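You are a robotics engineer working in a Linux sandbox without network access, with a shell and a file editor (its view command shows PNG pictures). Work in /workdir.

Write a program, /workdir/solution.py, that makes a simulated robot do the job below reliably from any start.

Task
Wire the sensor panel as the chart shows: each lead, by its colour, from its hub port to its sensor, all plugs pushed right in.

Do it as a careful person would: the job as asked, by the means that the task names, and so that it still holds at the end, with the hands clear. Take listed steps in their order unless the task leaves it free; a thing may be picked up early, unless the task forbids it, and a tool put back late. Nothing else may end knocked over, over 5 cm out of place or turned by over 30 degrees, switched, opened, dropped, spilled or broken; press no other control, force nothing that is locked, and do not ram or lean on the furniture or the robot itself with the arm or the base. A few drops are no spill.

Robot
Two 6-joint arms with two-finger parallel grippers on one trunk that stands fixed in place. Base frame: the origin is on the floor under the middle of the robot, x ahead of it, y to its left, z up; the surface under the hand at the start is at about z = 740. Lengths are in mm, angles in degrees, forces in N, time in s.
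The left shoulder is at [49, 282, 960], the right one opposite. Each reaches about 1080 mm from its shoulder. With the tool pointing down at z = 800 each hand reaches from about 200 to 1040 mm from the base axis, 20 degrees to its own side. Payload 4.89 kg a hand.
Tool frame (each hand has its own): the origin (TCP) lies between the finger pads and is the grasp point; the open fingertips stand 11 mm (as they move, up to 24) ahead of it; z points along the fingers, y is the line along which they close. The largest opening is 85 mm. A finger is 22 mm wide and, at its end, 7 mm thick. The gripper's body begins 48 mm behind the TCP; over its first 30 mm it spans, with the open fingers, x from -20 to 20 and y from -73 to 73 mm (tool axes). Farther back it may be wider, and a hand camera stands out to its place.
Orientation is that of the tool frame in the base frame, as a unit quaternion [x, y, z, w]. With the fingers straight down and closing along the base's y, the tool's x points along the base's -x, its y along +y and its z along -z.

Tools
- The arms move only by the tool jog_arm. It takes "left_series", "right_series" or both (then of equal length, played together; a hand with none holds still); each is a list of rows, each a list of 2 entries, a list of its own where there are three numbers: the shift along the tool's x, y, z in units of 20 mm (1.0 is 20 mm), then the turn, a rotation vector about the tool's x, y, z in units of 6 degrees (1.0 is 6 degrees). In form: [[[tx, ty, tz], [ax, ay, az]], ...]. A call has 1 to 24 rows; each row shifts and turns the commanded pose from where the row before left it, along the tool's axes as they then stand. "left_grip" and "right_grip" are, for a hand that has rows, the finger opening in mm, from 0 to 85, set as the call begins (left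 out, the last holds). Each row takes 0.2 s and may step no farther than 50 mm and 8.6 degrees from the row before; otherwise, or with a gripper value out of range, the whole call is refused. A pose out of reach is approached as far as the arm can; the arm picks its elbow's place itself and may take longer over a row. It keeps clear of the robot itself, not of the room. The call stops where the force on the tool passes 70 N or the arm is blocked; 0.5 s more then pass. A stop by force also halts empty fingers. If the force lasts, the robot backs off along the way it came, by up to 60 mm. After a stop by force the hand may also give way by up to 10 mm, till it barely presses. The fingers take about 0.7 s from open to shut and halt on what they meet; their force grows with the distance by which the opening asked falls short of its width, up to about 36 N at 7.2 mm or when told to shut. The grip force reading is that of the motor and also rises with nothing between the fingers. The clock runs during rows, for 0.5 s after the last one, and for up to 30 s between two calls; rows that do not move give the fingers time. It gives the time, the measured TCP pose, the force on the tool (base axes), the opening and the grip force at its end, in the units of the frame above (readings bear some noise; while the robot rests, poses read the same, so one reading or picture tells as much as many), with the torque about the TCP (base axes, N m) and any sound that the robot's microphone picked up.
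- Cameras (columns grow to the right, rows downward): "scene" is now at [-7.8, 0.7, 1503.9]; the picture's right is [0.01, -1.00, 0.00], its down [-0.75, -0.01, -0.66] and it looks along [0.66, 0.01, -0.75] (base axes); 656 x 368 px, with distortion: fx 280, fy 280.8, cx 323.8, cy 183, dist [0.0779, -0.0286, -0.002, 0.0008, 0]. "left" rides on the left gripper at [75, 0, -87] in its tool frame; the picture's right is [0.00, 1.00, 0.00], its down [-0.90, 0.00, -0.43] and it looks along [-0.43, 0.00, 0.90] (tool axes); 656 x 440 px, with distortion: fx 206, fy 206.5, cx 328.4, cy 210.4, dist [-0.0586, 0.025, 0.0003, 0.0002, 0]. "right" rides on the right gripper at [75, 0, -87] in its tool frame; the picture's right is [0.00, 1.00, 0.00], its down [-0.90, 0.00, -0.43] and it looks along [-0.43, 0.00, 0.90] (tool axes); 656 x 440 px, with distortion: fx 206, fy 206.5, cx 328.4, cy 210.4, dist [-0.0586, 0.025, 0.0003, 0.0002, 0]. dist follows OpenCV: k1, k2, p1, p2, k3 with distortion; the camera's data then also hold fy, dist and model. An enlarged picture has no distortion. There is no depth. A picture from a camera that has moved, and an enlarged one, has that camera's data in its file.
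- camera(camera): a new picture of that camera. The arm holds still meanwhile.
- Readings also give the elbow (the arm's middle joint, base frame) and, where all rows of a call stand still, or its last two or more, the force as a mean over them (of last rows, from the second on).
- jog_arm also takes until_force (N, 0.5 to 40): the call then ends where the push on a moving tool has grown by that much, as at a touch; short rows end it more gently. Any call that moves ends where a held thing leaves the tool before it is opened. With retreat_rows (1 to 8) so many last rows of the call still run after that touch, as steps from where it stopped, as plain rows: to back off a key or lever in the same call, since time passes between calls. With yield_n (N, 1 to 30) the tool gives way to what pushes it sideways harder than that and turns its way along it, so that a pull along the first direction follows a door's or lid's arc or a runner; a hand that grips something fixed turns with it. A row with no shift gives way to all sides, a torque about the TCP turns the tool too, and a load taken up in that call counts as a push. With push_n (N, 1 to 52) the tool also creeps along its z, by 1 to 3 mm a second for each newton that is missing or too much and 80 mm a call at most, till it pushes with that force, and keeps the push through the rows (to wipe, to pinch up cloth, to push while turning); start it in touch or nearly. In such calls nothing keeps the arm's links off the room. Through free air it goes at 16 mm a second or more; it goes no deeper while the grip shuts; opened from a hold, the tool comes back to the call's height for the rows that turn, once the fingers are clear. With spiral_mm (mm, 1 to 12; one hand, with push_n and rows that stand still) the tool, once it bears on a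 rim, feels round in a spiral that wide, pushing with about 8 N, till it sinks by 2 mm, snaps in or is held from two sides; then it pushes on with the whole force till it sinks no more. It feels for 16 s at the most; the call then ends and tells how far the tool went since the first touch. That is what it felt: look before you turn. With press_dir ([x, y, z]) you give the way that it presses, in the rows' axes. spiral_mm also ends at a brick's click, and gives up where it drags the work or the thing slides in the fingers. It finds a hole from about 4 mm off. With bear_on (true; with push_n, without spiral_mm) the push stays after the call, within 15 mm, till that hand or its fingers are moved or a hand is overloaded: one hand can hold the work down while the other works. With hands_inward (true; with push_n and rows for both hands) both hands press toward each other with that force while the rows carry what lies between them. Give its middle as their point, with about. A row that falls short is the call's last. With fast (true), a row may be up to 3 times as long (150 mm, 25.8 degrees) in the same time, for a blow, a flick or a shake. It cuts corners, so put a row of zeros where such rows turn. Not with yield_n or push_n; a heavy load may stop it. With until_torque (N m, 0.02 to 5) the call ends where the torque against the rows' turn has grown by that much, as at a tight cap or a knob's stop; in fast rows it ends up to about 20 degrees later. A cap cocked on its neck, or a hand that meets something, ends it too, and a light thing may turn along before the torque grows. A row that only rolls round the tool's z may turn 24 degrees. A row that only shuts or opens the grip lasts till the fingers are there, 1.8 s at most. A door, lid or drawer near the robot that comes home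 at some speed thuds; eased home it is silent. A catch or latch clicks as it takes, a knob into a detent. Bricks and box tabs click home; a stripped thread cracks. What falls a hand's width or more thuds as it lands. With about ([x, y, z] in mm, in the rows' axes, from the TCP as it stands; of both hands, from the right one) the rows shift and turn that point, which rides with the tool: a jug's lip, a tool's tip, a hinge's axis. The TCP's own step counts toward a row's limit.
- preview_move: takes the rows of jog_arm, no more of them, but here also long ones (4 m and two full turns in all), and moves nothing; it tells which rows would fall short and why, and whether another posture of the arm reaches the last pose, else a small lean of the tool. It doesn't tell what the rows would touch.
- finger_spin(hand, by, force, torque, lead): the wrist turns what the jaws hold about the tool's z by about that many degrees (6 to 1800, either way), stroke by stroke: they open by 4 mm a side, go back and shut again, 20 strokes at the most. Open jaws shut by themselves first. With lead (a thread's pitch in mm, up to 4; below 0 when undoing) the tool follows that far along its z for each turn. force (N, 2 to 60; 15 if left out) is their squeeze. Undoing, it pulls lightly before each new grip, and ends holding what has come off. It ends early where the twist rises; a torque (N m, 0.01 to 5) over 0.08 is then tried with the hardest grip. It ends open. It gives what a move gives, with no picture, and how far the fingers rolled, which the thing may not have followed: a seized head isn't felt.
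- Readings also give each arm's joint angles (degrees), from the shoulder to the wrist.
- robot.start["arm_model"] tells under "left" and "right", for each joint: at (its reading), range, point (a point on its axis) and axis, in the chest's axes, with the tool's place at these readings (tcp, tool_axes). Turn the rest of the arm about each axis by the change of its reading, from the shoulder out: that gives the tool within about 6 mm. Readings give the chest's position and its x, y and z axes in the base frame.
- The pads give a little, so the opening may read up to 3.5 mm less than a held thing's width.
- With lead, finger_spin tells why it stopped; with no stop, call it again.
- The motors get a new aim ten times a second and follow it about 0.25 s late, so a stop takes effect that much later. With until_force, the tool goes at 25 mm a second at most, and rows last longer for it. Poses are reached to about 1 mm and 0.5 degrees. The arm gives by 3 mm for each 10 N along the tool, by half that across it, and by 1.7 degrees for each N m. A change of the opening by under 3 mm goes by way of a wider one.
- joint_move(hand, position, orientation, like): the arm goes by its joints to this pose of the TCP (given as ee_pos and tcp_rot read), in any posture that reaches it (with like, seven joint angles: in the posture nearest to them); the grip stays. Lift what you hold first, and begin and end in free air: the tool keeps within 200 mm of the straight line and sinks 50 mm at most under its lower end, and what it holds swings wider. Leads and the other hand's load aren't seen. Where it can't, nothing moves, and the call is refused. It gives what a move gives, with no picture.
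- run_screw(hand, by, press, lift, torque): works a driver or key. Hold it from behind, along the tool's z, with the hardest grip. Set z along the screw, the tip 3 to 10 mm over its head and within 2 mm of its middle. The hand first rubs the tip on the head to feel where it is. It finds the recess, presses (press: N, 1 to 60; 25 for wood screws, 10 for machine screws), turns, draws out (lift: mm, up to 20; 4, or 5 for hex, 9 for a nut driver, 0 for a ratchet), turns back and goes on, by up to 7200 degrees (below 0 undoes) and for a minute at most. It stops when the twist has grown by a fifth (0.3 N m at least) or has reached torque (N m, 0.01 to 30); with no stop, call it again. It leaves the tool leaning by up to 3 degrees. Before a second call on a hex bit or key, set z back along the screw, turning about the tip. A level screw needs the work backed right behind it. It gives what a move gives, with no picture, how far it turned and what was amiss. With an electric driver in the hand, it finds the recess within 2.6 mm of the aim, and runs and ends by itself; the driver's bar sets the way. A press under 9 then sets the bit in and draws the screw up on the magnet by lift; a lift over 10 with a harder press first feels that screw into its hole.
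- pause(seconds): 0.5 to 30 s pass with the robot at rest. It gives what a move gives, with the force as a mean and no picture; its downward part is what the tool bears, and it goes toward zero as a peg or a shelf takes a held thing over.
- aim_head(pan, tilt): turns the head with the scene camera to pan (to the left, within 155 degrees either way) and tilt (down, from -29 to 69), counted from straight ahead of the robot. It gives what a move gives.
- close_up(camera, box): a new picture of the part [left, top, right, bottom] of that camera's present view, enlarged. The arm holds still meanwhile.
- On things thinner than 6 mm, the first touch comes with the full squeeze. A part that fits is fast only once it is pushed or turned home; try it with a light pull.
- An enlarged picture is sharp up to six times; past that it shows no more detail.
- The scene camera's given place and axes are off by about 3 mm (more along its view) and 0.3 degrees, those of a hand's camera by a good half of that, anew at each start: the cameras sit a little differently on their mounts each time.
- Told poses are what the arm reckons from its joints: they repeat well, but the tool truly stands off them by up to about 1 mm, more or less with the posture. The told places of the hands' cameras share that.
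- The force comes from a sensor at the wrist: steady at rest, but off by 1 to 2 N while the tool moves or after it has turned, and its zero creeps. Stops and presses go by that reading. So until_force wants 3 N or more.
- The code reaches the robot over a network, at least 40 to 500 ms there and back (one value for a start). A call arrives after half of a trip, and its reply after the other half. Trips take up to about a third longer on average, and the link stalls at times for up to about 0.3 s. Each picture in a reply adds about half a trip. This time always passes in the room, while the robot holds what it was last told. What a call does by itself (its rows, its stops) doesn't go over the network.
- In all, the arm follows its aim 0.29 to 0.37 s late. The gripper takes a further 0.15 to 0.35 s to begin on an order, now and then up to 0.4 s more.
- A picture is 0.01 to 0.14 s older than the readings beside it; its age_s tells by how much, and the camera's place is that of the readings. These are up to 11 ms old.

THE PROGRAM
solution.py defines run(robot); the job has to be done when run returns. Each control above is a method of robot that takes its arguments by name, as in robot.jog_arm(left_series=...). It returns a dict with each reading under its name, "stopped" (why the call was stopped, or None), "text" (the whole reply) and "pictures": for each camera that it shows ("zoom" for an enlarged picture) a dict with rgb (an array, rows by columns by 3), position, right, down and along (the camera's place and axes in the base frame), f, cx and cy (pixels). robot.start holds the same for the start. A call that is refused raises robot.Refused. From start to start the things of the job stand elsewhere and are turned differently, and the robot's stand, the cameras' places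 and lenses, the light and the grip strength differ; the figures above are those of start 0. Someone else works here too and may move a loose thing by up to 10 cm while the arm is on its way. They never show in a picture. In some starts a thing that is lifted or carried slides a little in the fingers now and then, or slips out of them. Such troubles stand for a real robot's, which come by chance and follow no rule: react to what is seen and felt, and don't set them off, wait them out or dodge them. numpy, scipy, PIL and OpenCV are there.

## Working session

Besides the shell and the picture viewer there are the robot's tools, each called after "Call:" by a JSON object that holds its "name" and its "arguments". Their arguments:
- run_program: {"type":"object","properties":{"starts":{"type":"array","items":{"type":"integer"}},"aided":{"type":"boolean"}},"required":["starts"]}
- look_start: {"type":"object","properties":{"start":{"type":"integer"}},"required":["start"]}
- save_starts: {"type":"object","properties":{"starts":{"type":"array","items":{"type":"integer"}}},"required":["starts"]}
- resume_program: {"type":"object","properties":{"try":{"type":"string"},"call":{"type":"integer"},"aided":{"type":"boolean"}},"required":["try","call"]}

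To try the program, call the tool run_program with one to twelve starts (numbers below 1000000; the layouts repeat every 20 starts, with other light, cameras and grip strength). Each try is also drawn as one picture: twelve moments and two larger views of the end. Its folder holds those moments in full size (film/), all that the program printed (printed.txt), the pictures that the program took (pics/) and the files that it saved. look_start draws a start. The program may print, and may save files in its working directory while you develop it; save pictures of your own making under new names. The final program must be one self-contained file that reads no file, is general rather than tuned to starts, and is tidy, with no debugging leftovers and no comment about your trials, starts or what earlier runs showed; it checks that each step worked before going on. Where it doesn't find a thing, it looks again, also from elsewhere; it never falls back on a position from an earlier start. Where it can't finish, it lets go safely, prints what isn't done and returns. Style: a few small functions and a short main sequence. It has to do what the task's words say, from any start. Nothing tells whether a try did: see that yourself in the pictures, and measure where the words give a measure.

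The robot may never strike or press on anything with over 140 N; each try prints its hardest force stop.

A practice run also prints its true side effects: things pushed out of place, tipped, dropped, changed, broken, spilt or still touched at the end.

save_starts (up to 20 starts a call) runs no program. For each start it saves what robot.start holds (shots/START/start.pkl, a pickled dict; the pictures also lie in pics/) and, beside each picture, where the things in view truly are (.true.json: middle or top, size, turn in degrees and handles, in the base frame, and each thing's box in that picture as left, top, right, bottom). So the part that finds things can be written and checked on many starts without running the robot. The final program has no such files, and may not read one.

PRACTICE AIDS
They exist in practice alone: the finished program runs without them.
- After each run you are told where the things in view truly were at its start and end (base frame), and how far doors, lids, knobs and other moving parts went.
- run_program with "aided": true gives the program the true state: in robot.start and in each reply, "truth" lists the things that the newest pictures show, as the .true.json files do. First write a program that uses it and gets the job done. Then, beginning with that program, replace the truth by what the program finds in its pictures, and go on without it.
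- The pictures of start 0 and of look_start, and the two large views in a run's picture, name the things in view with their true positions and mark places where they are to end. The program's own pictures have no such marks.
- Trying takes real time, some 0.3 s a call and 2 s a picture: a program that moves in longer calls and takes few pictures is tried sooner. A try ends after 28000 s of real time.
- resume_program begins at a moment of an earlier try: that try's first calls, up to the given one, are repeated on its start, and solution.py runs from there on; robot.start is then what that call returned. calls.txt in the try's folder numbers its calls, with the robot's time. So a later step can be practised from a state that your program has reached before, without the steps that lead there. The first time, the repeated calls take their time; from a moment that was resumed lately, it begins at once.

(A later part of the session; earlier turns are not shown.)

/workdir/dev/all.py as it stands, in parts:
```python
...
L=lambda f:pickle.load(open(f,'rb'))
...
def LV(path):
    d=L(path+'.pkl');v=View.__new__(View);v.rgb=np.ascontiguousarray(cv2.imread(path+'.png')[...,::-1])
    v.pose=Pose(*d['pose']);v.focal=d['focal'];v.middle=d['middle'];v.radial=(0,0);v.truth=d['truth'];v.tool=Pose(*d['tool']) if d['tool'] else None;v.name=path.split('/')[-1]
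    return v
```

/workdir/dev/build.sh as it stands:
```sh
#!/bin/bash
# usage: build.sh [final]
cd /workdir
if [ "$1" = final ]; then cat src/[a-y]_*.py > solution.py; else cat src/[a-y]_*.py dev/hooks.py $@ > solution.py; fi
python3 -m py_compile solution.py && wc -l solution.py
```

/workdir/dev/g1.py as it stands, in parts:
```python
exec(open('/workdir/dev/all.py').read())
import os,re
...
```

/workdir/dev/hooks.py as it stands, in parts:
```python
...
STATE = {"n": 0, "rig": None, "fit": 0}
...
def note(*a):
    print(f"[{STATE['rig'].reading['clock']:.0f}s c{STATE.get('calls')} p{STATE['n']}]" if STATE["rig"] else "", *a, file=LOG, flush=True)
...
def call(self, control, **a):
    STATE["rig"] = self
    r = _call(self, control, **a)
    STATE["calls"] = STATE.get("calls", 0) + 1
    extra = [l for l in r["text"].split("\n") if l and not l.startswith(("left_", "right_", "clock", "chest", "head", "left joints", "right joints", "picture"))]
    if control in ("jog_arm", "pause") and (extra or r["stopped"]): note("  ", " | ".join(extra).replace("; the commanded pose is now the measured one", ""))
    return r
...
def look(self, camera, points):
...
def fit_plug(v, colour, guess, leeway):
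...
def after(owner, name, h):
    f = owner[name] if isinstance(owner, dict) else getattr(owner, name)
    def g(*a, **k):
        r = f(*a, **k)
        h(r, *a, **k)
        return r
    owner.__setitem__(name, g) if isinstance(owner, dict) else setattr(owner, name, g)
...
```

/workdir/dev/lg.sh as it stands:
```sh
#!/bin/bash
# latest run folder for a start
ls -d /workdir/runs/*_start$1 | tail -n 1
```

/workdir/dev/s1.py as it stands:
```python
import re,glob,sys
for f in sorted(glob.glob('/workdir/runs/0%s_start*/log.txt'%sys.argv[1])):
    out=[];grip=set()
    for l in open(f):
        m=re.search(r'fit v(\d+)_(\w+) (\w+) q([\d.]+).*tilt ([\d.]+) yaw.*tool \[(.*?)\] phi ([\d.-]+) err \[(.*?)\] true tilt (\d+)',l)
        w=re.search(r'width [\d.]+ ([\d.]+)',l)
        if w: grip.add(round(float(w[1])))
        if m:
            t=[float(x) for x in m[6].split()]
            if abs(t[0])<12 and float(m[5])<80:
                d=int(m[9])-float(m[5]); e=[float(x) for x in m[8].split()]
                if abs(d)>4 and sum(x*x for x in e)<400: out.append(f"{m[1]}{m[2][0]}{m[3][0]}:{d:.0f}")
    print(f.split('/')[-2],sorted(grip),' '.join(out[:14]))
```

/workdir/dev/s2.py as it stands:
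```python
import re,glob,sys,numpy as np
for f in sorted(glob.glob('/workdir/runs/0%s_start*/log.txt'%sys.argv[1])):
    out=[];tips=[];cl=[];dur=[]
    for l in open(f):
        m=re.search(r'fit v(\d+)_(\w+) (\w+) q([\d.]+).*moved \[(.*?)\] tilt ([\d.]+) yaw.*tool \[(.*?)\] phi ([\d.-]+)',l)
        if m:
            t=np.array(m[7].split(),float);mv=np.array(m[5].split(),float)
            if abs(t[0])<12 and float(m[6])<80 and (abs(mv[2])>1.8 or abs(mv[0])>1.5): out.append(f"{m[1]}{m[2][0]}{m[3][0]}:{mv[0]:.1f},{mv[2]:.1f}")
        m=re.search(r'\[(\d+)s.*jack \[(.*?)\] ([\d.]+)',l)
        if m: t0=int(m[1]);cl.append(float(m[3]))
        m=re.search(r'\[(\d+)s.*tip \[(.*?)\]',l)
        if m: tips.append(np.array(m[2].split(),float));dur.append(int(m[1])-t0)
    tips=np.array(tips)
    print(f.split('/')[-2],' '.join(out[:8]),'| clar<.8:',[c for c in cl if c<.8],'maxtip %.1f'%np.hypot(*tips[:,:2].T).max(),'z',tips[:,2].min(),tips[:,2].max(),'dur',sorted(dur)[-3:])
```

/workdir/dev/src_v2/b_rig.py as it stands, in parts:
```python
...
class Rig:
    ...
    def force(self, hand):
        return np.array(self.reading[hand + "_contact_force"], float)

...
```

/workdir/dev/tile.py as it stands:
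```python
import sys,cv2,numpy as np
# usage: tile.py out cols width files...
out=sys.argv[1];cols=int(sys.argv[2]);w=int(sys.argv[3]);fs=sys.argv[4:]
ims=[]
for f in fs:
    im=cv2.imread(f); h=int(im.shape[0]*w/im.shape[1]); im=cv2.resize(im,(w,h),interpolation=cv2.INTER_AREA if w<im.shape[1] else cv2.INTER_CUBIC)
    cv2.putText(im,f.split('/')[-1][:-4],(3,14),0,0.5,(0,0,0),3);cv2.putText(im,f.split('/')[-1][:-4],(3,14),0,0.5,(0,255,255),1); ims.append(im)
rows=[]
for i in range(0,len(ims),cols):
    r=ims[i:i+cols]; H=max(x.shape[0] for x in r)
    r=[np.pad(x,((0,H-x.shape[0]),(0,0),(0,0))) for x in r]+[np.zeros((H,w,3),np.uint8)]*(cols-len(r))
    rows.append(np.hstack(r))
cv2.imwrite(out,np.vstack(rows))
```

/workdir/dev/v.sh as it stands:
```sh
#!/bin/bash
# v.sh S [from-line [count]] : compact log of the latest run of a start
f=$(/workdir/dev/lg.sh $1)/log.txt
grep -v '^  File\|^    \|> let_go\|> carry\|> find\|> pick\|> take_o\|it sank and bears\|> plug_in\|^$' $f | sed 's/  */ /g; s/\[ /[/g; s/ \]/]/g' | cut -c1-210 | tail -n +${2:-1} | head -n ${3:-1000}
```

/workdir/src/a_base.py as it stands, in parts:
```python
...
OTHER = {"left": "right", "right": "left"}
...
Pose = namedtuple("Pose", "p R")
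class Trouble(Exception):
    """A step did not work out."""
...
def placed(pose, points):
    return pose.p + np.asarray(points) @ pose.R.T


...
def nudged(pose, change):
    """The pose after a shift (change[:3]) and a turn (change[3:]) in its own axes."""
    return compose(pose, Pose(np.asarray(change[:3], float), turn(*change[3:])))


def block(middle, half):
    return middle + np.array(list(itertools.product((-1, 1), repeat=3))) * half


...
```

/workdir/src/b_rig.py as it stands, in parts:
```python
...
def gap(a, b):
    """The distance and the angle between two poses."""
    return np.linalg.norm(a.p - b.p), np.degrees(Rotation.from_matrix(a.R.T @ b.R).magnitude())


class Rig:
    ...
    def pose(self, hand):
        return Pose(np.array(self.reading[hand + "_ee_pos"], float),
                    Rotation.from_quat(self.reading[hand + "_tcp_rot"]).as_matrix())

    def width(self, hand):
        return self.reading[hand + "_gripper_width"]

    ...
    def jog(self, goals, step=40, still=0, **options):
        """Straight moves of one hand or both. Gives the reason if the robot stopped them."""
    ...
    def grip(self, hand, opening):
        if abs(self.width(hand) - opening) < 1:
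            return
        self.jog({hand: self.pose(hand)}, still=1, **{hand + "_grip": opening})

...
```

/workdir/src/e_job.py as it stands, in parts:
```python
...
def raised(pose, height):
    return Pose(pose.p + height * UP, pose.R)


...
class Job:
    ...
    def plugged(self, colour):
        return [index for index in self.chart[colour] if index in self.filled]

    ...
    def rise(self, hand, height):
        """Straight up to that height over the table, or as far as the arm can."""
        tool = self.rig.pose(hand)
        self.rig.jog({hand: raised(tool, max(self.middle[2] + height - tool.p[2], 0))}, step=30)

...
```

```bash
cd /workdir && cp -r src dev/src_v3
cat > dev/w.sh <<'E'
#!/bin/bash
# w.sh S : the events of the latest run of a start, without the fits
f=$(/workdir/dev/lg.sh $1)/log.txt
grep -v '^  File\|^    \|it sank and bears\|^$\|\] fit ' $f | sed 's/  */ /g; s/\[ /[/g; s/ \]/]/g; s/; the commanded.*//' | cut -c1-150
E
chmod +x dev/w.sh; dev/w.sh 3 | sed -n '1,/wire red/p'; dev/w.sh 3 | sed -n '/wire purple/,$p'; dev/w.sh 1 | sed -n '/wire green/,/wire white/p'; python3 dev/s2.py 21; python3 dev/s1.py 21
python3 dev/tile.py dev/t.png 2 640 $(for s in 1 3 16; do ls runs/021_start$s/v*_scene.png | tail -n 1; done)
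```

```text
[0s c3 p0] > survey
[40s c30 p12] > wire yellow
[40s c32 p14] > pick yellow
[40s c36 p18] cand [776.6 -159.5 745.2] 343 cost 21.9 6.9
[40s c36 p18] cand [516.8 -82.2 745.2] 164 cost 15.9 0.9
[62s c46 p21] width 10.8 32.7
[69s c49 p21] > take_other_end yellow
[89s c60 p26] located [-7.9 -3.3 -2.7] [-0.1 0. -1.] pitch 3
[101s c67 p28] width 12.0 32.7
[103s c68 p28] > carry 7
[103s c68 p28] TROUBLE a plug has to be taken anew
[103s c68 p28] > recover yellow False
[106s c69 p28] > let_go right
[112s c73 p28] > lift_clear left
[118s c75 p28] > take_other_end yellow
[138s c87 p33] located [-27.9 5. 0.5] [-0.2 -0. -1.] pitch 10
[149s c94 p35] width 12.3 33.0
[152s c95 p35] > carry 7
[155s c97 p35] > plug_in yellow 7
[157s c101 p37] jack [-0.1 0.1 0.] 0.68
[164s c104 p37] tip [0.2 -0.3 -14.6] [0.5 0.9 0.2] heard: snap
[164s c104 p37] > let_go right
[173s c108 p37] > plug_in yellow 1
[176s c112 p39] jack [-0.9 1.1 0.] 1.45
[184s c116 p39] tip [-0.5 0.8 -14.8] [-0.9 -0.8 1.7] heard: snap
[184s c116 p39] > let_go left
[192s c120 p39] > wire red
[730s c448 p139] > wire purple
[730s c450 p141] > pick purple
[730s c453 p144] cand [760.4 303.8 745.2] 0 cost 2.5 7.5
[730s c453 p144] cand [489. 302.7 745.2] 180 cost -0.1 4.9
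[752s c465 p148] width 10.8 33.1
[758s c468 p148] > take_other_end purple
[778s c480 p153] located [-4.4 -1.1 -2.5] [0. 0. -1.] pitch -2
[789s c487 p155] width 10.8 33.0
[791s c488 p155] > carry 13
[794s c489 p155] stopped in row 11 (left hand): the held thing left the tool
[794s c489 p155] TROUBLE stopped in row 11 (left hand): the held thing left the tool
[794s c489 p155] > recover purple False
[797s c490 p155] > let_go left
[803s c494 p155] > lift_clear right
[808s c496 p155] > take_other_end purple
[828s c508 p160] located [-37.1 -16.5 -2.4] [-0.3 -0.2 -0.9] pitch 3
[839s c515 p162] width 11.2 33.3
[841s c516 p162] > carry 13
[845s c518 p162] > plug_in purple 13
[848s c522 p164] jack [-1.6 0.8 0.] 0.76
[855s c525 p164] tip [-1.7 0.1 -14.8] [1.5 0.4 1.2] heard: snap
[855s c525 p164] > let_go right
[863s c529 p164] > plug_in purple 4
[865s c533 p166] jack [-1. 1.2 0.] 1.42
[873s c537 p166] tip [-1.6 1.1 -14.9] [-1.3 0.3 2.5] heard: snap
[873s c537 p166] > let_go left
[881s c545 p170] end 113 s cpu
[358s c235 p72] > wire green
[358s c237 p74] > pick green
[358s c241 p78] cand [664.6 -178.3 746.9] 206 cost 23.0 8.0
[358s c241 p78] cand [887.8 -226.1 746.9] 300 cost 25.0 12.8
[380s c254 p81] width 10.9 43.5
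[386s c257 p81] > take_other_end green
[406s c269 p86] located [-3. -9.3 3.5] [-0.1 -0. -1.] pitch 3
[420s c279 p88] width 11.2 43.8
[422s c280 p88] > carry 10
[422s c280 p88] TROUBLE a plug has to be taken anew
[422s c280 p88] > recover green False
[425s c281 p88] > let_go right
[431s c285 p88] > lift_clear left
[437s c287 p88] > take_other_end green
[457s c299 p93] located [-33. 9.2 2.5] [-0.2 0.1 -1.] pitch 5
[469s c307 p95] width 12.9 43.8
[472s c308 p95] > carry 10
[476s c310 p95] > plug_in green 10
[478s c314 p97] jack [1. 0. 0.] 1.38
[486s c318 p97] tip [-0.3 -0.1 -14.3] [0.6 0.4 1.7] heard: snap
[486s c318 p97] > let_go right
[494s c322 p97] > plug_in green 5
[497s c326 p99] jack [0.1 0. 0.] 1.54
[503s c328 p99] tip [-0.4 0.2 -14.7] [-1.7 -0.7 2.] heard: snap
[503s c328 p99] > let_go left
[512s c332 p99] > wire white
021_start1  | clar<.8: [] maxtip 2.6 z -14.9 -13.7 dur [8, 8, 9]
021_start16 076rb:-0.0,2.8 156rp:0.3,2.7 | clar<.8: [] maxtip 2.8 z -15.7 -14.2 dur [10, 10, 17]
021_start3 058lr:-0.2,1.9 165lp:-0.1,2.4 | clar<.8: [0.68, 0.72, 0.66, 0.73, 0.69, 0.72, 0.76] maxtip 2.0 z -15.5 -14.4 dur [8, 18, 19]
021_start1 [43, 44] 
021_start16 [35, 36, 37] 
021_start3 [33] 
```

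View /workdir/dev/t.png

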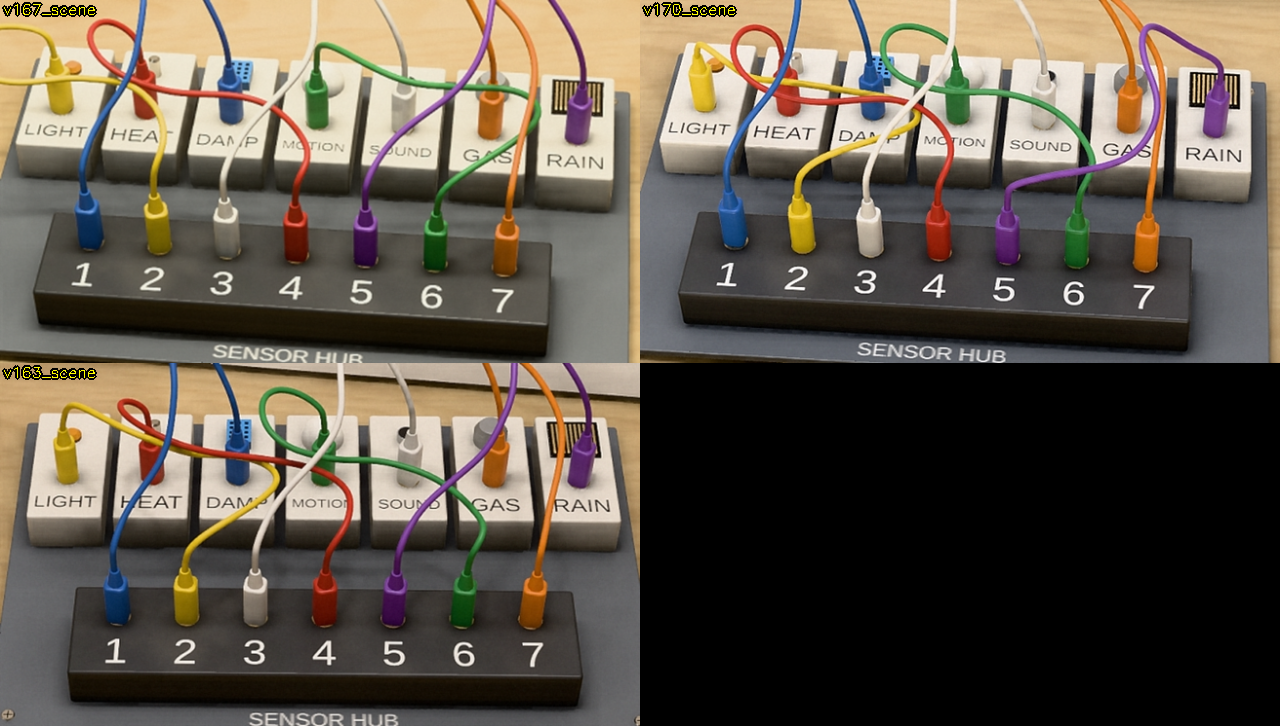

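```bash
cd /workdir && cat > dev/inject.py <<'E'

# ---------------------------------------------------------------- induced drops (development only)
POINTS = ["lift", "afterL", "carryR", "dangle", "hubL", "carryL", "afterL"]
DONE = set()
def fault(job, colour, point, hand):
    if "shift" not in STATE:
        STATE["shift"] = int(abs(job.rig.robot.start["left_ee_pos"][0]) * 10) % 7
    k = job.chart[colour][1] - 7
    if POINTS[(k + STATE["shift"]) % 7] == point and colour not in DONE:
        DONE.add(colour)
        note("INJECT", colour, point, hand)
        job.rig.grip(hand, 30); job.rig.call("pause", seconds=1); job.rig.grip(hand, 0)
        raise Trouble("induced " + point)
def before(name, h):
    f = getattr(Job, name)
    def g(self, *a, **k):
        h(self, *a, **k)
        return f(self, *a, **k)
    setattr(Job, name, g)
before("wire", lambda job, colour: STATE.update(colour=colour))
after(Job, "pick", lambda r, job, colour: fault(job, colour, "lift", *job.held))
after(Job, "locate_hanging", lambda r, job, hand, colour, *a: fault(job, colour, "dangle", OTHER[hand]))
after(Job, "carry", lambda r, job, sensor: (fault(job, STATE["colour"], "carryR", "right"), fault(job, STATE["colour"], "carryL", "left")))
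before("plug_in", lambda job, colour, index: index < 7 and fault(job, colour, "afterL", "left"))
before("check_hold", lambda job, hand, colour: job.plugged(colour) and fault(job, colour, "hubL", "left"))
E
dev/build.sh dev/inject.py
```

```text
986 solution.py
```

Call:
{"name": "run_program", "arguments": {"starts": [4,5,6,7], "aided": true}}

```text
start 4: the program ran to its end; ended at 1558 s after 860 calls; force stops 0; side effects: none; picture: runs/022_start4/film.png
truly, at the start (base frame, mm): blue sensor lead middle [628.0, 283.0, 742.0]; blue sensor plug middle [489.0, 271.0, 745.0], turned 95.0 degrees; blue sensor plug middle [767.0, 295.0, 745.0], turned -85.0 degrees; yellow sensor lead middle [657.0, -177.0, 742.0]; yellow sensor plug middle [518.0, -168.0, 745.0], turned 86.0 degrees; yellow sensor plug middle [797.0, -187.0, 745.0], turned -94.0 degrees; white sensor lead middle [612.0, 228.0, 742.0]; white sensor plug middle [473.0, 213.0, 745.0], turned 96.0 degrees; white sensor plug middle [751.0, 244.0, 745.0], turned -84.0 degrees; red sensor lead middle [589.0, -267.0, 742.0]; red sensor plug middle [450.0, -282.0, 745.0], turned 96.0 degrees; red sensor plug middle [727.0, -252.0, 745.0], turned -84.0 degrees; purple sensor lead middle [723.0, 321.0, 742.0]; purple sensor plug middle [584.0, 313.0, 745.0], turned 94.0 degrees; purple sensor plug middle [863.0, 330.0, 745.0], turned -86.0 degrees; green sensor lead middle [591.0, -208.0, 742.0]
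truly, at the end (base frame, mm): blue sensor lead middle [614.0, 92.0, 801.0]; blue sensor plug middle [583.0, 126.0, 782.0], turned 129.0 degrees; blue sensor plug middle [685.0, 81.0, 782.0], turned -119.0 degrees; yellow sensor lead middle [635.0, 153.0, 813.0]; yellow sensor plug middle [674.0, 170.0, 782.0], turned 151.0 degrees; yellow sensor plug middle [587.0, 92.0, 782.0], turned 62.0 degrees; white sensor lead middle [624.0, 12.0, 801.0]; white sensor plug middle [591.0, 58.0, 782.0], turned -8.0 degrees; white sensor plug middle [695.0, -9.0, 782.0], turned -120.0 degrees; red sensor lead middle [638.0, 88.0, 811.0]; red sensor plug middle [679.0, 125.0, 782.0], turned 152.0 degrees; red sensor plug middle [595.0, 25.0, 782.0], turned -13.0 degrees; purple sensor lead middle [673.0, -43.0, 848.0]; purple sensor plug middle [706.0, -98.0, 782.0], turned 105.0 degrees; purple sensor plug middle [599.0, -9.0, 783.0], turned 168.0 degrees; green sensor lead middle [642.0, 20.0, 817.0]
The yellow lead: induced hubL
The red lead: induced carryL
The blue lead: induced afterL
The green lead: induced lift
The green lead: a plug has to be taken anew
The white lead: induced afterL
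The orange lead: induced carryR
The purple lead: induced dangle
All seven leads are plugged in.

start 5: the program ran to its end; ended at 2650 s after 1583 calls; force stops 0; side effects: none; picture: runs/022_start5/film.png
truly, at the start (base frame, mm): blue sensor lead middle [638.0, 223.0, 742.0]; blue sensor plug middle [499.0, 231.0, 745.0], turned 87.0 degrees; blue sensor plug middle [777.0, 215.0, 745.0], turned -93.0 degrees; yellow sensor lead middle [592.0, -236.0, 742.0]; yellow sensor plug middle [453.0, -243.0, 745.0], turned 93.0 degrees; yellow sensor plug middle [731.0, -230.0, 745.0], turned -87.0 degrees; white sensor lead middle [607.0, 185.0, 742.0]; white sensor plug middle [468.0, 185.0, 745.0], turned 90.0 degrees; white sensor plug middle [747.0, 185.0, 745.0], turned -90.0 degrees; red sensor lead middle [584.0, -310.0, 742.0]; red sensor plug middle [445.0, -313.0, 745.0], turned 91.0 degrees; red sensor plug middle [724.0, -306.0, 745.0], turned -89.0 degrees; purple sensor lead middle [720.0, 269.0, 742.0]; purple sensor plug middle [581.0, 285.0, 745.0], turned 83.0 degrees; purple sensor plug middle [858.0, 252.0, 745.0], turned -97.0 degrees; green sensor lead middle [603.0, -274.0, 742.0]
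truly, at the end (base frame, mm): blue sensor lead middle [608.0, 49.0, 804.0]; blue sensor plug middle [582.0, 88.0, 782.0], turned 140.0 degrees; blue sensor plug middle [676.0, 27.0, 782.0], turned -120.0 degrees; yellow sensor lead middle [636.0, 112.0, 822.0]; yellow sensor plug middle [680.0, 117.0, 782.0], turned 150.0 degrees; yellow sensor plug middle [581.0, 54.0, 782.0], turned 61.0 degrees; white sensor lead middle [597.0, 335.0, 749.0]; white sensor plug middle [504.0, 280.0, 749.0], turned -148.0 degrees; white sensor plug middle [684.0, 325.0, 746.0], turned -175.0 degrees; red sensor lead middle [625.0, 16.0, 816.0]; red sensor plug middle [577.0, -13.0, 782.0], turned -14.0 degrees; red sensor plug middle [677.0, 72.0, 782.0], turned -121.0 degrees; purple sensor lead middle [604.0, -105.0, 824.0]; purple sensor plug middle [576.0, -47.0, 782.0], turned -6.0 degrees; purple sensor plug middle [667.0, -153.0, 782.0], turned -121.0 degrees; green sensor lead middle [618.0, -74.0, 808.0]
The yellow lead: induced afterL
The red lead: induced lift
The red lead: the plug is not where it was
The red lead: the plug is not where it was
The red lead: the plug is not where it was
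The red lead: the plug is not where it was
The red lead: the plug is not where it was
The red lead: the plug is not where it was
The red lead: the plug is not where it was
The red lead: the plug is not where it was
The red lead: the plug is not where it was
The blue lead: induced afterL
The green lead: induced carryR
The white lead: the plug is not where it was
The white lead: the plug is not where it was
The white lead: the plug is not where it was
The white lead: the plug is not where it was
The white lead: the plug is not where it was
The white lead: the plug is not where it was
The white lead: the plug is not where it was
The white lead: the plug is not where it was
The white lead: the plug is not where it was
The white lead: the plug is not where it was
The orange lead: the plug is not where it was
The orange lead: the plug is not where it was
The orange lead: the plug is not where it was
The orange lead: the plug is not where it was
The orange lead: the plug is not where it was
The orange lead: induced hubL
The purple lead: induced carryL
The red lead: the plug is not where it was
The red lead: the plug is not where it was
The red lead: the plug does not go in
The white lead: the plug is not where it was
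The white lead: the plug is not where it was
The white lead: the plug is not where it was
The white lead: the plug is not where it was
The white lead: the plug is not where it was
The white lead: the plug is not where it was
The white lead: the plug is not where it was
The white lead: the plug is not where it was
The white lead: the plug is not where it was
The white lead: the plug is not where it was
Not wired: white

start 6: the program ran to its end; ended at 2142 s after 1062 calls; force stops 0; side effects: none; picture: runs/022_start6/film.png
truly, at the start (base frame, mm): blue sensor lead middle [678.0, 297.0, 742.0]; blue sensor plug middle [538.0, 298.0, 745.0], turned 89.0 degrees; blue sensor plug middle [817.0, 296.0, 745.0], turned -91.0 degrees; yellow sensor lead middle [657.0, -175.0, 742.0]; yellow sensor plug middle [517.0, -175.0, 745.0], turned 90.0 degrees; yellow sensor plug middle [796.0, -175.0, 745.0], turned -90.0 degrees; white sensor lead middle [655.0, 243.0, 742.0]; white sensor plug middle [516.0, 253.0, 745.0], turned 86.0 degrees; white sensor plug middle [795.0, 233.0, 745.0], turned -94.0 degrees; red sensor lead middle [720.0, -276.0, 742.0]; red sensor plug middle [581.0, -259.0, 745.0], turned 83.0 degrees; red sensor plug middle [858.0, -293.0, 745.0], turned -97.0 degrees; purple sensor lead middle [751.0, 349.0, 742.0]; purple sensor plug middle [615.0, 319.0, 745.0], turned 102.0 degrees; purple sensor plug middle [888.0, 378.0, 745.0], turned -78.0 degrees; green sensor lead middle [742.0, -231.0, 742.0]
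truly, at the end (base frame, mm): blue sensor lead middle [628.0, 99.0, 812.0]; blue sensor plug middle [693.0, 70.0, 782.0], turned -120.0 degrees; blue sensor plug middle [600.0, 131.0, 782.0], turned -5.0 degrees; yellow sensor lead middle [654.0, 157.0, 814.0]; yellow sensor plug middle [697.0, 160.0, 782.0], turned 152.0 degrees; yellow sensor plug middle [598.0, 98.0, 782.0], turned 66.0 degrees; white sensor lead middle [635.0, 31.0, 802.0]; white sensor plug middle [596.0, 64.0, 782.0], turned 138.0 degrees; white sensor plug middle [688.0, -20.0, 782.0], turned -103.0 degrees; red sensor lead middle [646.0, 63.0, 803.0]; red sensor plug middle [695.0, 115.0, 782.0], turned -67.0 degrees; red sensor plug middle [595.0, 30.0, 782.0], turned -9.0 degrees; purple sensor lead middle [628.0, -63.0, 851.0]; purple sensor plug middle [684.0, -110.0, 781.0], turned -41.0 degrees; purple sensor plug middle [593.0, -4.0, 782.0], turned -11.0 degrees; green sensor lead middle [649.0, 16.0, 812.0]
The yellow lead: induced afterL
The red lead: induced carryR
The blue lead: induced dangle
The blue lead: the plug does not go in
The green lead: induced hubL
The white lead: induced carryL
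The white lead: the plug does not go in
The white lead: the plug is not where it was
The white lead: the plug is not where it was
The orange lead: induced afterL
The purple lead: induced lift
All seven leads are plugged in.

start 7: the program ran to its end; ended at 2243 s after 1011 calls; force stops 0; side effects: none; picture: runs/022_start7/film.png
truly, at the start (base frame, mm): blue sensor lead middle [570.0, 241.0, 742.0]; blue sensor plug middle [431.0, 245.0, 745.0], turned 88.0 degrees; blue sensor plug middle [710.0, 237.0, 745.0], turned -92.0 degrees; yellow sensor lead middle [573.0, -215.0, 742.0]; yellow sensor plug middle [433.0, -214.0, 745.0], turned 89.0 degrees; yellow sensor plug middle [712.0, -217.0, 745.0], turned -91.0 degrees; white sensor lead middle [568.0, 191.0, 742.0]; white sensor plug middle [429.0, 190.0, 745.0], turned 90.0 degrees; white sensor plug middle [708.0, 191.0, 745.0], turned -90.0 degrees; red sensor lead middle [589.0, -362.0, 742.0]; red sensor plug middle [459.0, -312.0, 745.0], turned 69.0 degrees; red sensor plug middle [720.0, -411.0, 745.0], turned -111.0 degrees; purple sensor lead middle [662.0, 290.0, 742.0]; purple sensor plug middle [525.0, 270.0, 745.0], turned 99.0 degrees; purple sensor plug middle [800.0, 311.0, 745.0], turned -81.0 degrees; green sensor lead middle [616.0, -277.0, 742.0]
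truly, at the end (base frame, mm): blue sensor lead middle [469.0, 50.0, 805.0]; blue sensor plug middle [424.0, 96.0, 782.0], turned -10.0 degrees; blue sensor plug middle [534.0, 81.0, 782.0], turned -113.0 degrees; yellow sensor lead middle [469.0, 112.0, 798.0]; yellow sensor plug middle [499.0, 164.0, 782.0], turned -42.0 degrees; yellow sensor plug middle [437.0, 65.0, 782.0], turned 19.0 degrees; white sensor lead middle [527.0, 43.0, 813.0]; white sensor plug middle [450.0, 34.0, 782.0], turned 54.0 degrees; white sensor plug middle [569.0, -2.0, 782.0], turned -121.0 degrees; red sensor lead middle [497.0, 49.0, 822.0]; red sensor plug middle [463.0, 3.0, 782.0], turned 32.0 degrees; red sensor plug middle [517.0, 122.0, 782.0], turned -91.0 degrees; purple sensor lead middle [545.0, -50.0, 818.0]; purple sensor plug middle [476.0, -29.0, 782.0], turned -13.0 degrees; purple sensor plug middle [604.0, -85.0, 782.0], turned -119.0 degrees; green sensor lead middle [521.0, 3.0, 820.0]
The yellow lead: induced carryR
The red lead: induced dangle
The blue lead: induced hubL
The green lead: induced carryL
The white lead: a plug has to be taken anew
The white lead: induced afterL
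The white lead: the plug does not go in
The orange lead: induced lift
The orange lead: a plug has to be taken anew
The purple lead: stopped in row 9 (right hand): the held thing left the tool; the commanded pose is now the measured one
The purple lead: a plug has to be taken anew
The purple lead: induced afterL
All seven leads are plugged in.
```

```bash
cd /workdir && dev/w.sh 7 | grep 'panel'; grep -h 'tip\|jack' runs/022_start7/log.txt | head -3; echo; dev/v.sh 5 | sed -n '/INJECT red/,/wire blue/p' | grep -v 'recover\|thud' | head -n 16 | cut -c1-190;  dev/v.sh 5 | sed -n '/wire white/,/wire orange/p' | grep -v 'recover\|thud' | head -n 16 | cut -c1-190
```

```text
[687s c319 p95] panel [86.3 28.] 0.89
[228s c108 p37] jack [-0.1  0.2  0. ] 1.33
[239s c112 p37] tip [ -0.6   0.2 -14.7] [-0.1  0.7  1.6] heard: snap
[254s c120 p39] jack [ 0.4 -0.2  0. ] 1.68

[297s c182 p55] INJECT red lift right
[302s c185 p55] width 0.0 20.0
[302s c185 p55] TROUBLE induced lift
[314s c199 p61] cand [729.5 -317. 745.3] 310 cost 24.0 9.0
[314s c199 p61] cand [492. -290.9 745.3] 228 cost 26.5 11.5
[330s c204 p62] fit v062_right red q0.48 at [729.6 -317.1 746.4] moved [1.1 -0.1 0.2] tilt 89.7 yaw 41 tool [0.1 -0.6 98.7] phi 89.8 err [-0.7 1. -0.6] true tilt 86 yaw 44.0
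[334s c207 p63] fit v063_right red q0.38 at [729.8 -317.4 746.5] moved [0.1 0.1 0.3] tilt 89.7 yaw 41 tool [0.8 0.4 57.3] phi 89.9 err [-0.6 0.7 -0.5] true tilt 86 yaw 44.0
[334s c207 p63] TROUBLE the plug is not where it was
[349s c221 p69] cand [729.4 -317. 745.3] 310 cost 24.0 13.0
[349s c221 p69] cand [491.9 -291. 745.3] 228 cost 26.6 11.6
[362s c226 p70] fit v070_right red q0.47 at [491.9 -290.7 746.7] moved [1.4 0.2 -0.3] tilt 92.6 yaw 49 tool [-0.8 -0.6 98.3] phi 92.6 err [-0.7 0.4 -0.2] true tilt 87 yaw 45.0
[366s c229 p71] fit v071_right red q0.26 at [492.2 -290.9 746.8] moved [0.1 -0.3 0.] tilt 92.5 yaw 49 tool [0.1 -0. 56.6] phi 90.0 err [-0.5 0.2 -0.1] true tilt 87 yaw 45.0
[366s c229 p71] TROUBLE the plug is not where it was
[378s c242 p77] cand [729.1 -316.7 745.3] 310 cost 24.1 13.1
[378s c242 p77] cand [491.9 -291. 745.3] 228 cost 26.5 15.5
[396s c247 p78] fit v078_right red q0.34 at [728.6 -316.4 746.4] moved [1.2 0.2 -0.6] tilt 93.7 yaw 41 tool [0.1 0.4 98.6] phi 93.8 err [-1.8 1.7 -0.4] true tilt 86 yaw 44.0
[972s c605 p186] > wire white
[972s c610 p191] cand [467. 185.9 745.3] 180 cost -0.3 4.7
[972s c610 p191] cand [741. 186.4 745.3] 360 cost 6.2 11.2
[984s c616 p193] fit v193_left white q0.79 at [470. 184.1 745.8] moved [0.5 -1.8 -3.] tilt 88.3 yaw 0 tool [-67.2 -2.2 74.7] phi 40.3 err [-0.5 -0.9 0.7] true tilt 90 yaw 0.0
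[990s c621 p194] fit v194_left white q0.81 at [470.2 183.8 745.9] moved [0.1 -0.3 -0.2] tilt 88.3 yaw 0 tool [-31.4 -0.9 46.6] phi 41.9 err [-0.3 -1.2 0.8] true tilt 90 yaw 0.0
[993s c623 p195] fit v195_left white q0.80 at [470.4 183.7 746.] moved [0.1 -0.1 -0.2] tilt 88.3 yaw 0 tool [-6.2 -0.2 23.8] phi 41.8 err [-0.1 -1.3 0.9] true tilt 90 yaw 0.0
[995s c624 p195] width 10.9 25.1
[1005s c632 p198] fit v198_left white q0.56 at [542.6 320.1 1024.9] moved [-0. -0.4 0.] tilt 57.2 yaw 55 tool [-6.2 -0.4 23.8] phi 42.3 err [-0.1 -0.7 0.6] true tilt 59 yaw 55.0
[1017s c637 p199] fit v199_right white q0.35 at [586.9 278. 804.4] moved [10.5 0.7 -0.6] tilt 4.7 yaw 45 tool [-65.9 0.3 125.7] phi 15.2 err [-5. -2.8 2.9] true tilt 4 yaw 42.0
[1017s c637 p199] TROUBLE the plug is not where it was
[1028s c641 p199] > lift_clear left
[1035s c648 p202] fit v202_left white q0.59 at [543.9 320.9 1024.6] moved [-0.1 -0.1 -0.1] tilt 55.2 yaw 55 tool [-6.3 -0.1 23.8] phi 40.4 err [0.3 0. 0.2] true tilt 59 yaw 55.0
[1045s c652 p203] fit v203_right white q0.37 at [576.3 285.1 803.2] moved [13. 13.2 0.5] tilt 5.5 yaw 45 tool [-63.7 13.5 125.8] phi 15.2 err [-5.7 -4.7 3.8] true tilt 4 yaw 42.0
[1045s c652 p203] TROUBLE the plug is not where it was
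[1056s c656 p203] > lift_clear left
[1064s c663 p206] fit v206_left white q0.59 at [542.6 320.3 1023.2] moved [0. -0.7 0.3] tilt 54.4 yaw 54 tool [-6.1 -0.7 24.] phi 39.4 err [-0.1 -0.6 -0.3] true tilt 59 yaw 55.0
```

```bash
cd /workdir && dev/w.sh 7 | sed -n '/wire blue/,/wire green/p' | head -n 32; cd runs/022_start5; python3 /workdir/dev/tile.py /workdir/dev/t.png 4 320 v062_right.png v063_right.png v071_right.png v078_right.png v199_right.png f199_right.jpg v203_right.png v193_left.png
```

```text
[542s c247 p76] > wire blue
[542s c249 p78] > pick blue
[542s c252 p81] cand [700.4 231.7 745.2] 358 cost 2.2 7.2
[542s c252 p81] cand [427.7 239.7 745.2] 178 cost -0.1 4.9
[577s c266 p85] width 10.9 31.0
[584s c269 p85] > take_other_end blue
[610s c281 p90] located [-2.6 -1. 0.4] [-0. 0. -1.] pitch -1
[627s c289 p92] width 10.9 31.1
[630s c290 p92] > carry 9
[635s c292 p92] > plug_in blue 9
[638s c296 p94] jack [0. 0.2 0.] 1.41
[649s c300 p94] tip [0.1 0.4 -14.1] [-1.1 -0.9 1.1] heard: snap
[649s c300 p94] > let_go right
[659s c304 p94] > plug_in blue 0
[663s c306 p94] INJECT blue hubL left
[669s c309 p94] width 2.1 29.2
[669s c309 p94] TROUBLE induced hubL
[669s c309 p94] > recover blue False
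[672s c310 p94] > let_go left
[681s c314 p94] heard: pop
[682s c315 p94] > let_go right
[687s c319 p95] panel [86.3 28.] 0.89
[687s c320 p96] jack [0.2 -0.1 0.] 1.37
[687s c320 p96] > pick blue
[687s c322 p98] cand [607.8 395.7 745.9] 200 cost 4.8 9.8
[703s c326 p99] heard: thud
[718s c334 p102] width 11.2 31.1
[724s c337 p102] > take_other_end blue
[754s c350 p107] located [-26. -8.8 0.2] [-0.1 0.1 -1.] pitch 1
[774s c360 p109] width 11.7 30.9
[777s c361 p109] > carry 9
[782s c363 p109] > plug_in blue 9
```

View /workdir/dev/t.png

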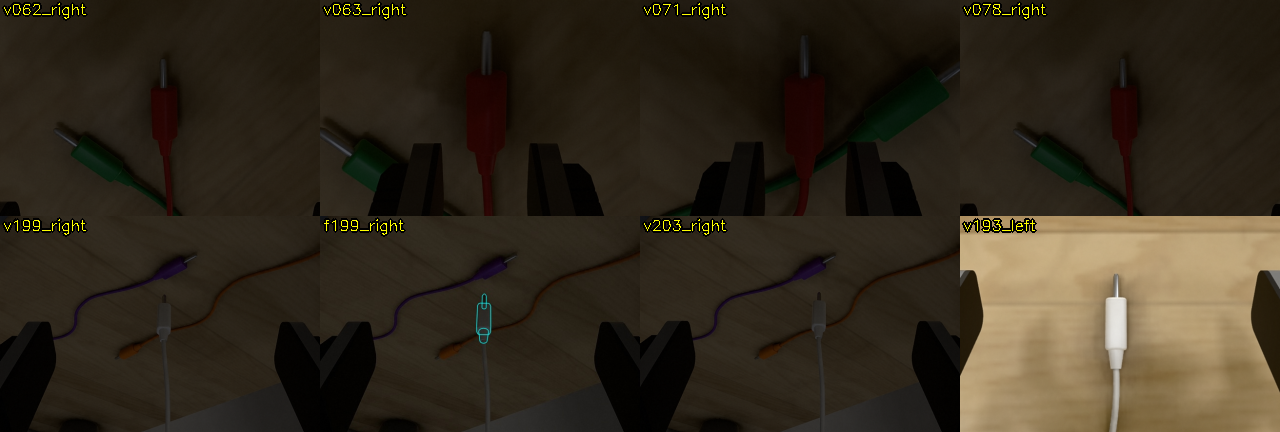

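```bash
cd /workdir && cat > dev/g3.py <<'E'
import cv2,glob,numpy as np,sys
for d in sys.argv[1:]:
    for cam in ('scene','left','right'):
        fs=sorted(glob.glob(f'/workdir/runs/{d}/v*_{cam}.png'))
        p=[int(np.percentile(cv2.imread(f)[::6,::6].max(2),90)) for f in fs]
        print(d,cam,p[:22] if d=='022_start5' and cam=='right' else '',min(p),int(np.median(p)),max(p))
E
python3 dev/g3.py 022_start5 022_start6 020_start12 020_start10; sed -n 304,316p runs/022_start7/calls.txt
cat > dev/x1.py <<'E'

def _run(robot):
    job = Job(robot); rig = job.rig; hand = "left"
    rig.call("pause", seconds=0.5)
    job.middle = np.array([529., -10, 740])
    def snap():
        p = rig.pose(hand).p
        rig.look("left", placed(rig.pose(hand), block([0, 0, 30], [70, 70, 30]))); rig.look("scene", block((p + [540, 60, 790]) / 2, 130))
        note(p, rig.reading["left_contact_force"], rig.width(hand))
    snap(); rig.grip(hand, 20)
    rig.jog({hand: nudged(rig.pose(hand), [0, 0, -60, 0, 0, 0])}, step=15); snap()
    job.rise(hand, 250); snap()
    t = rig.pose(hand); rig.jog({hand: Pose(t.p + [-10, 60, 30], t.R)}); snap()
E
dev/build.sh dev/x1.py
```

```text
022_start5 scene  174 184 217
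022_start5 left  170 189 232
022_start5 right [52, 56, 43, 57, 41, 40, 43, 44, 49, 50, 48, 45, 49, 53, 42, 41, 42, 45, 44, 44, 41, 43] 39 49 59
022_start6 scene  202 223 249
022_start6 left  155 175 223
022_start6 right  146 179 209
020_start12 scene  184 198 230
020_start12 left  179 195 244
020_start12 right  150 178 199
020_start10 scene  232 237 255
020_start10 left  194 218 253
020_start10 right  161 194 229
304 659.1 s jog_arm
305 661.1 s jog_arm
306 662.7 s jog_arm
307 664.7 s jog_arm
308 667.0 s pause
309 668.9 s jog_arm
310 671.9 s pause
311 674.1 s jog_arm
312 676.2 s jog_arm
313 678.3 s jog_arm
314 680.8 s jog_arm
315 682.2 s jog_arm
316 684.4 s jog_arm
974 solution.py
```

Call:
{"name": "resume_program", "arguments": {"try": "022_start7", "call": 310}}

```text
start 7: the program ran to its end; ended at 691 s after 16 calls; force stops 0; side effects: sw blue lead is still touched; picture: runs/023_start7/film.png
truly, at the start (base frame, mm): blue sensor lead middle [570.0, 241.0, 742.0]; blue sensor plug middle [431.0, 245.0, 745.0], turned 88.0 degrees; blue sensor plug middle [710.0, 237.0, 745.0], turned -92.0 degrees; yellow sensor lead middle [573.0, -215.0, 742.0]; yellow sensor plug middle [433.0, -214.0, 745.0], turned 89.0 degrees; yellow sensor plug middle [712.0, -217.0, 745.0], turned -91.0 degrees; white sensor lead middle [568.0, 191.0, 742.0]; white sensor plug middle [429.0, 190.0, 745.0], turned 90.0 degrees; white sensor plug middle [708.0, 191.0, 745.0], turned -90.0 degrees; red sensor lead middle [589.0, -362.0, 742.0]; red sensor plug middle [459.0, -312.0, 745.0], turned 69.0 degrees; red sensor plug middle [720.0, -411.0, 745.0], turned -111.0 degrees; purple sensor lead middle [662.0, 290.0, 742.0]; purple sensor plug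 middle [525.0, 270.0, 745.0], turned 99.0 degrees; purple sensor plug middle [800.0, 311.0, 745.0], turned -81.0 degrees; green sensor lead middle [616.0, -277.0, 742.0]
truly, at the end (base frame, mm): blue sensor lead middle [505.0, 132.0, 942.0]; blue sensor plug middle [451.0, 173.0, 1029.0], turned 55.0 degrees; blue sensor plug middle [516.0, 121.0, 803.0], turned -135.0 degrees; yellow sensor lead middle [480.0, 109.0, 804.0]; yellow sensor plug middle [512.0, 163.0, 782.0], turned -45.0 degrees; yellow sensor plug middle [445.0, 66.0, 782.0], turned 16.0 degrees; white sensor lead middle [549.0, 193.0, 742.0]; white sensor plug middle [411.0, 191.0, 745.0], turned 91.0 degrees; white sensor plug middle [687.0, 193.0, 745.0], turned -90.0 degrees; red sensor lead middle [508.0, 51.0, 827.0]; red sensor plug middle [469.0, 3.0, 782.0], turned 32.0 degrees; red sensor plug middle [528.0, 120.0, 782.0], turned -94.0 degrees; purple sensor lead middle [662.0, 290.0, 742.0]; purple sensor plug middle [525.0, 270.0, 745.0], turned 99.0 degrees; purple sensor plug middle [800.0, 311.0, 745.0], turned -81.0 degrees; green sensor lead middle [616.0, -277.0, 742.0]
```

```bash
cd /workdir/runs/023_start7 && cat log.txt | cut -c1-150; python3 /workdir/dev/tile.py /workdir/dev/t.png 4 330 v00{1,3,5,7}_left.png v00{2,4,6,8}_scene.png
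```

```text
[676s c6 p2] [528.7  96.1 830.1] [1.5, -3.3, -0.8] 2.1
[682s c10 p4] [489.4 103.  873.8] [1.9, -3.2, -1.7] 20.0
[686s c13 p6] [490.6 103.4 986.4] [6.8, -5.2, -12.0] 20.0
[689s c14 p6]    heard: pop
[689s c16 p8] [ 479.   163.3 1020. ] [2.1, -3.1, -1.6] 20.0
[689s c16 p8] end 1 s cpu
```

View /workdir/dev/t.png

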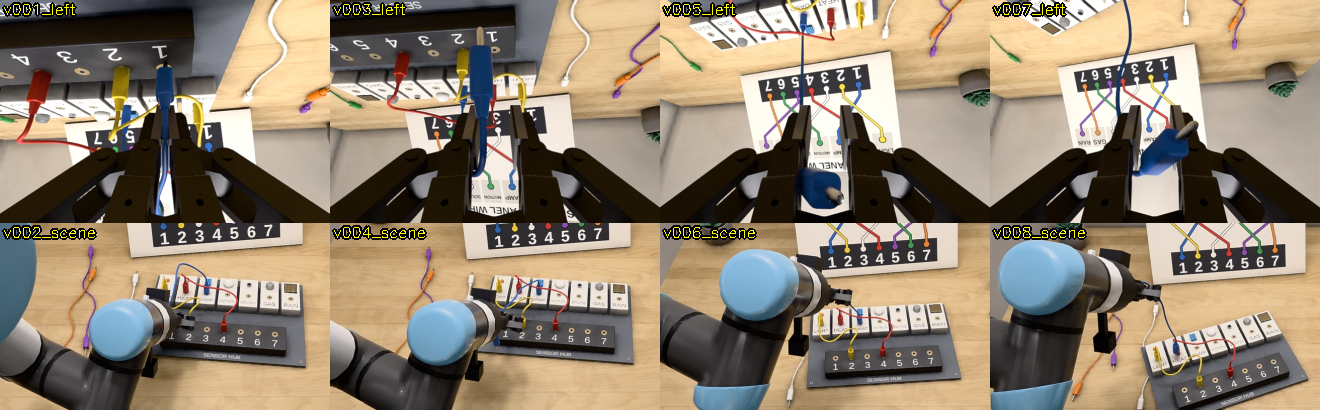

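```bash
cd /workdir
cat > dev/x1.py <<'E'

def _run(robot):
    job = Job(robot); rig = job.rig; hand = "left"
    rig.call("pause", seconds=0.5)
    job.middle = np.array([529., -10, 740])
    def snap():
        p = rig.pose(hand).p
        rig.look("left", placed(rig.pose(hand), block([0, 0, 30], [70, 70, 30]))); rig.look("scene", block((p + [540, 60, 790]) / 2, 130))
        note(p, rig.reading["left_contact_force"], rig.width(hand))
    rig.grip(hand, 85); snap()
    rig.jog({hand: nudged(rig.pose(hand), [0, 0, -60, 0, 0, 0])}, step=15, until_force=4); snap()
    rig.jog({hand: nudged(rig.pose(hand), [0, 0, -60, 0, 0, 0])}, step=15, until_force=4); snap()
    rig.jog({hand: raised(rig.pose(hand), 120)}, step=15, until_force=4); snap()
E
dev/build.sh dev/x1.py
cat > dev/g4.py <<'E'
exec(open('/workdir/dev/all.py').read())
def norm(rgb):
    return np.clip(rgb*(195/np.percentile(rgb.max(2),90)),0,255).astype(np.uint8)
for d in sys.argv[1:]:
    out=[]
    fs=sorted(glob.glob(f'/workdir/runs/{d}/f*_right.pkl'))
    for f in fs[::max(1,len(fs)//22)]:
        e=L(f);v=LV(f.replace('/f','/v')[:-4]);g=Pose(*e['guess'])
        a,qa=fit_plug(v,e['colour'],g,e['leeway']);v.rgb=norm(v.rgb);b,qb=fit_plug(v,e['colour'],g,e['leeway'])
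        out.append(f"{f[-13:-10]}{e['colour'][0]} {qa:.2f}>{qb:.2f} d{gap(a,b)[0]:.1f}")
    print(d,' | '.join(out))
E
python3 dev/g4.py 022_start5
```

```text
974 solution.py
022_start5 019y 0.47>0.78 d0.3 | 029y 0.35>0.45 d0.8 | 053r 0.51>0.79 d0.9 | 063r 0.38>0.63 d0.4 | 085r 0.55>0.65 d0.3 | 101r 0.34>0.63 d0.3 | 123r 0.55>0.65 d0.8 | 139b 0.52>0.79 d1.2 | 148b 0.34>0.62 d0.6 | 167g 0.76>0.78 d0.1 | 180g 0.61>0.73 d3.7 | 199w 0.35>0.67 d2.3 | 224w 0.33>0.66 d0.6 | 249w 0.34>0.66 d1.3 | 274o 0.40>0.74 d1.5 | 296o 0.44>0.77 d0.4 | 305o 0.34>0.48 d0.2 | 328p 0.51>0.83 d0.1 | 349r 0.70>0.72 d0.7 | 359r 0.42>0.68 d0.4 | 369r 0.46>0.70 d0.3 | 384r 0.55>0.71 d5.3 | 388r 0.31>0.39 d0.6 | 417w 0.37>0.69 d2.2 | 443w 0.38>0.71 d1.8
```

Call:
{"name": "resume_program", "arguments": {"try": "022_start7", "call": 310}}

```text
start 7: the program ran to its end; ended at 699 s after 16 calls; force stops 0; side effects: none; picture: runs/024_start7/film.png
truly, at the start (base frame, mm): blue sensor lead middle [570.0, 241.0, 742.0]; blue sensor plug middle [431.0, 245.0, 745.0], turned 88.0 degrees; blue sensor plug middle [710.0, 237.0, 745.0], turned -92.0 degrees; yellow sensor lead middle [573.0, -215.0, 742.0]; yellow sensor plug middle [433.0, -214.0, 745.0], turned 89.0 degrees; yellow sensor plug middle [712.0, -217.0, 745.0], turned -91.0 degrees; white sensor lead middle [568.0, 191.0, 742.0]; white sensor plug middle [429.0, 190.0, 745.0], turned 90.0 degrees; white sensor plug middle [708.0, 191.0, 745.0], turned -90.0 degrees; red sensor lead middle [589.0, -362.0, 742.0]; red sensor plug middle [459.0, -312.0, 745.0], turned 69.0 degrees; red sensor plug middle [720.0, -411.0, 745.0], turned -111.0 degrees; purple sensor lead middle [662.0, 290.0, 742.0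]; purple sensor plug middle [525.0, 270.0, 745.0], turned 99.0 degrees; purple sensor plug middle [800.0, 311.0, 745.0], turned -81.0 degrees; green sensor lead middle [616.0, -277.0, 742.0]
truly, at the end (base frame, mm): blue sensor lead middle [569.0, 22.0, 826.0]; blue sensor plug middle [522.0, 78.0, 777.0], turned 149.0 degrees; blue sensor plug middle [638.0, 26.0, 782.0], turned -120.0 degrees; yellow sensor lead middle [595.0, 81.0, 804.0]; yellow sensor plug middle [647.0, 116.0, 782.0], turned -71.0 degrees; yellow sensor plug middle [545.0, 58.0, 782.0], turned -10.0 degrees; white sensor lead middle [568.0, 191.0, 742.0]; white sensor plug middle [429.0, 190.0, 745.0], turned 90.0 degrees; white sensor plug middle [708.0, 191.0, 745.0], turned -90.0 degrees; red sensor lead middle [594.0, 16.0, 827.0]; red sensor plug middle [538.0, -10.0, 782.0], turned 6.0 degrees; red sensor plug middle [643.0, 71.0, 782.0], turned -119.0 degrees; purple sensor lead middle [662.0, 290.0, 742.0]; purple sensor plug middle [525.0, 270.0, 745.0], turned 99.0 degrees; purple sensor plug middle [800.0, 311.0, 745.0], turned -81.0 degrees; green sensor lead middle [616.0, -277.0, 742.0]
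```

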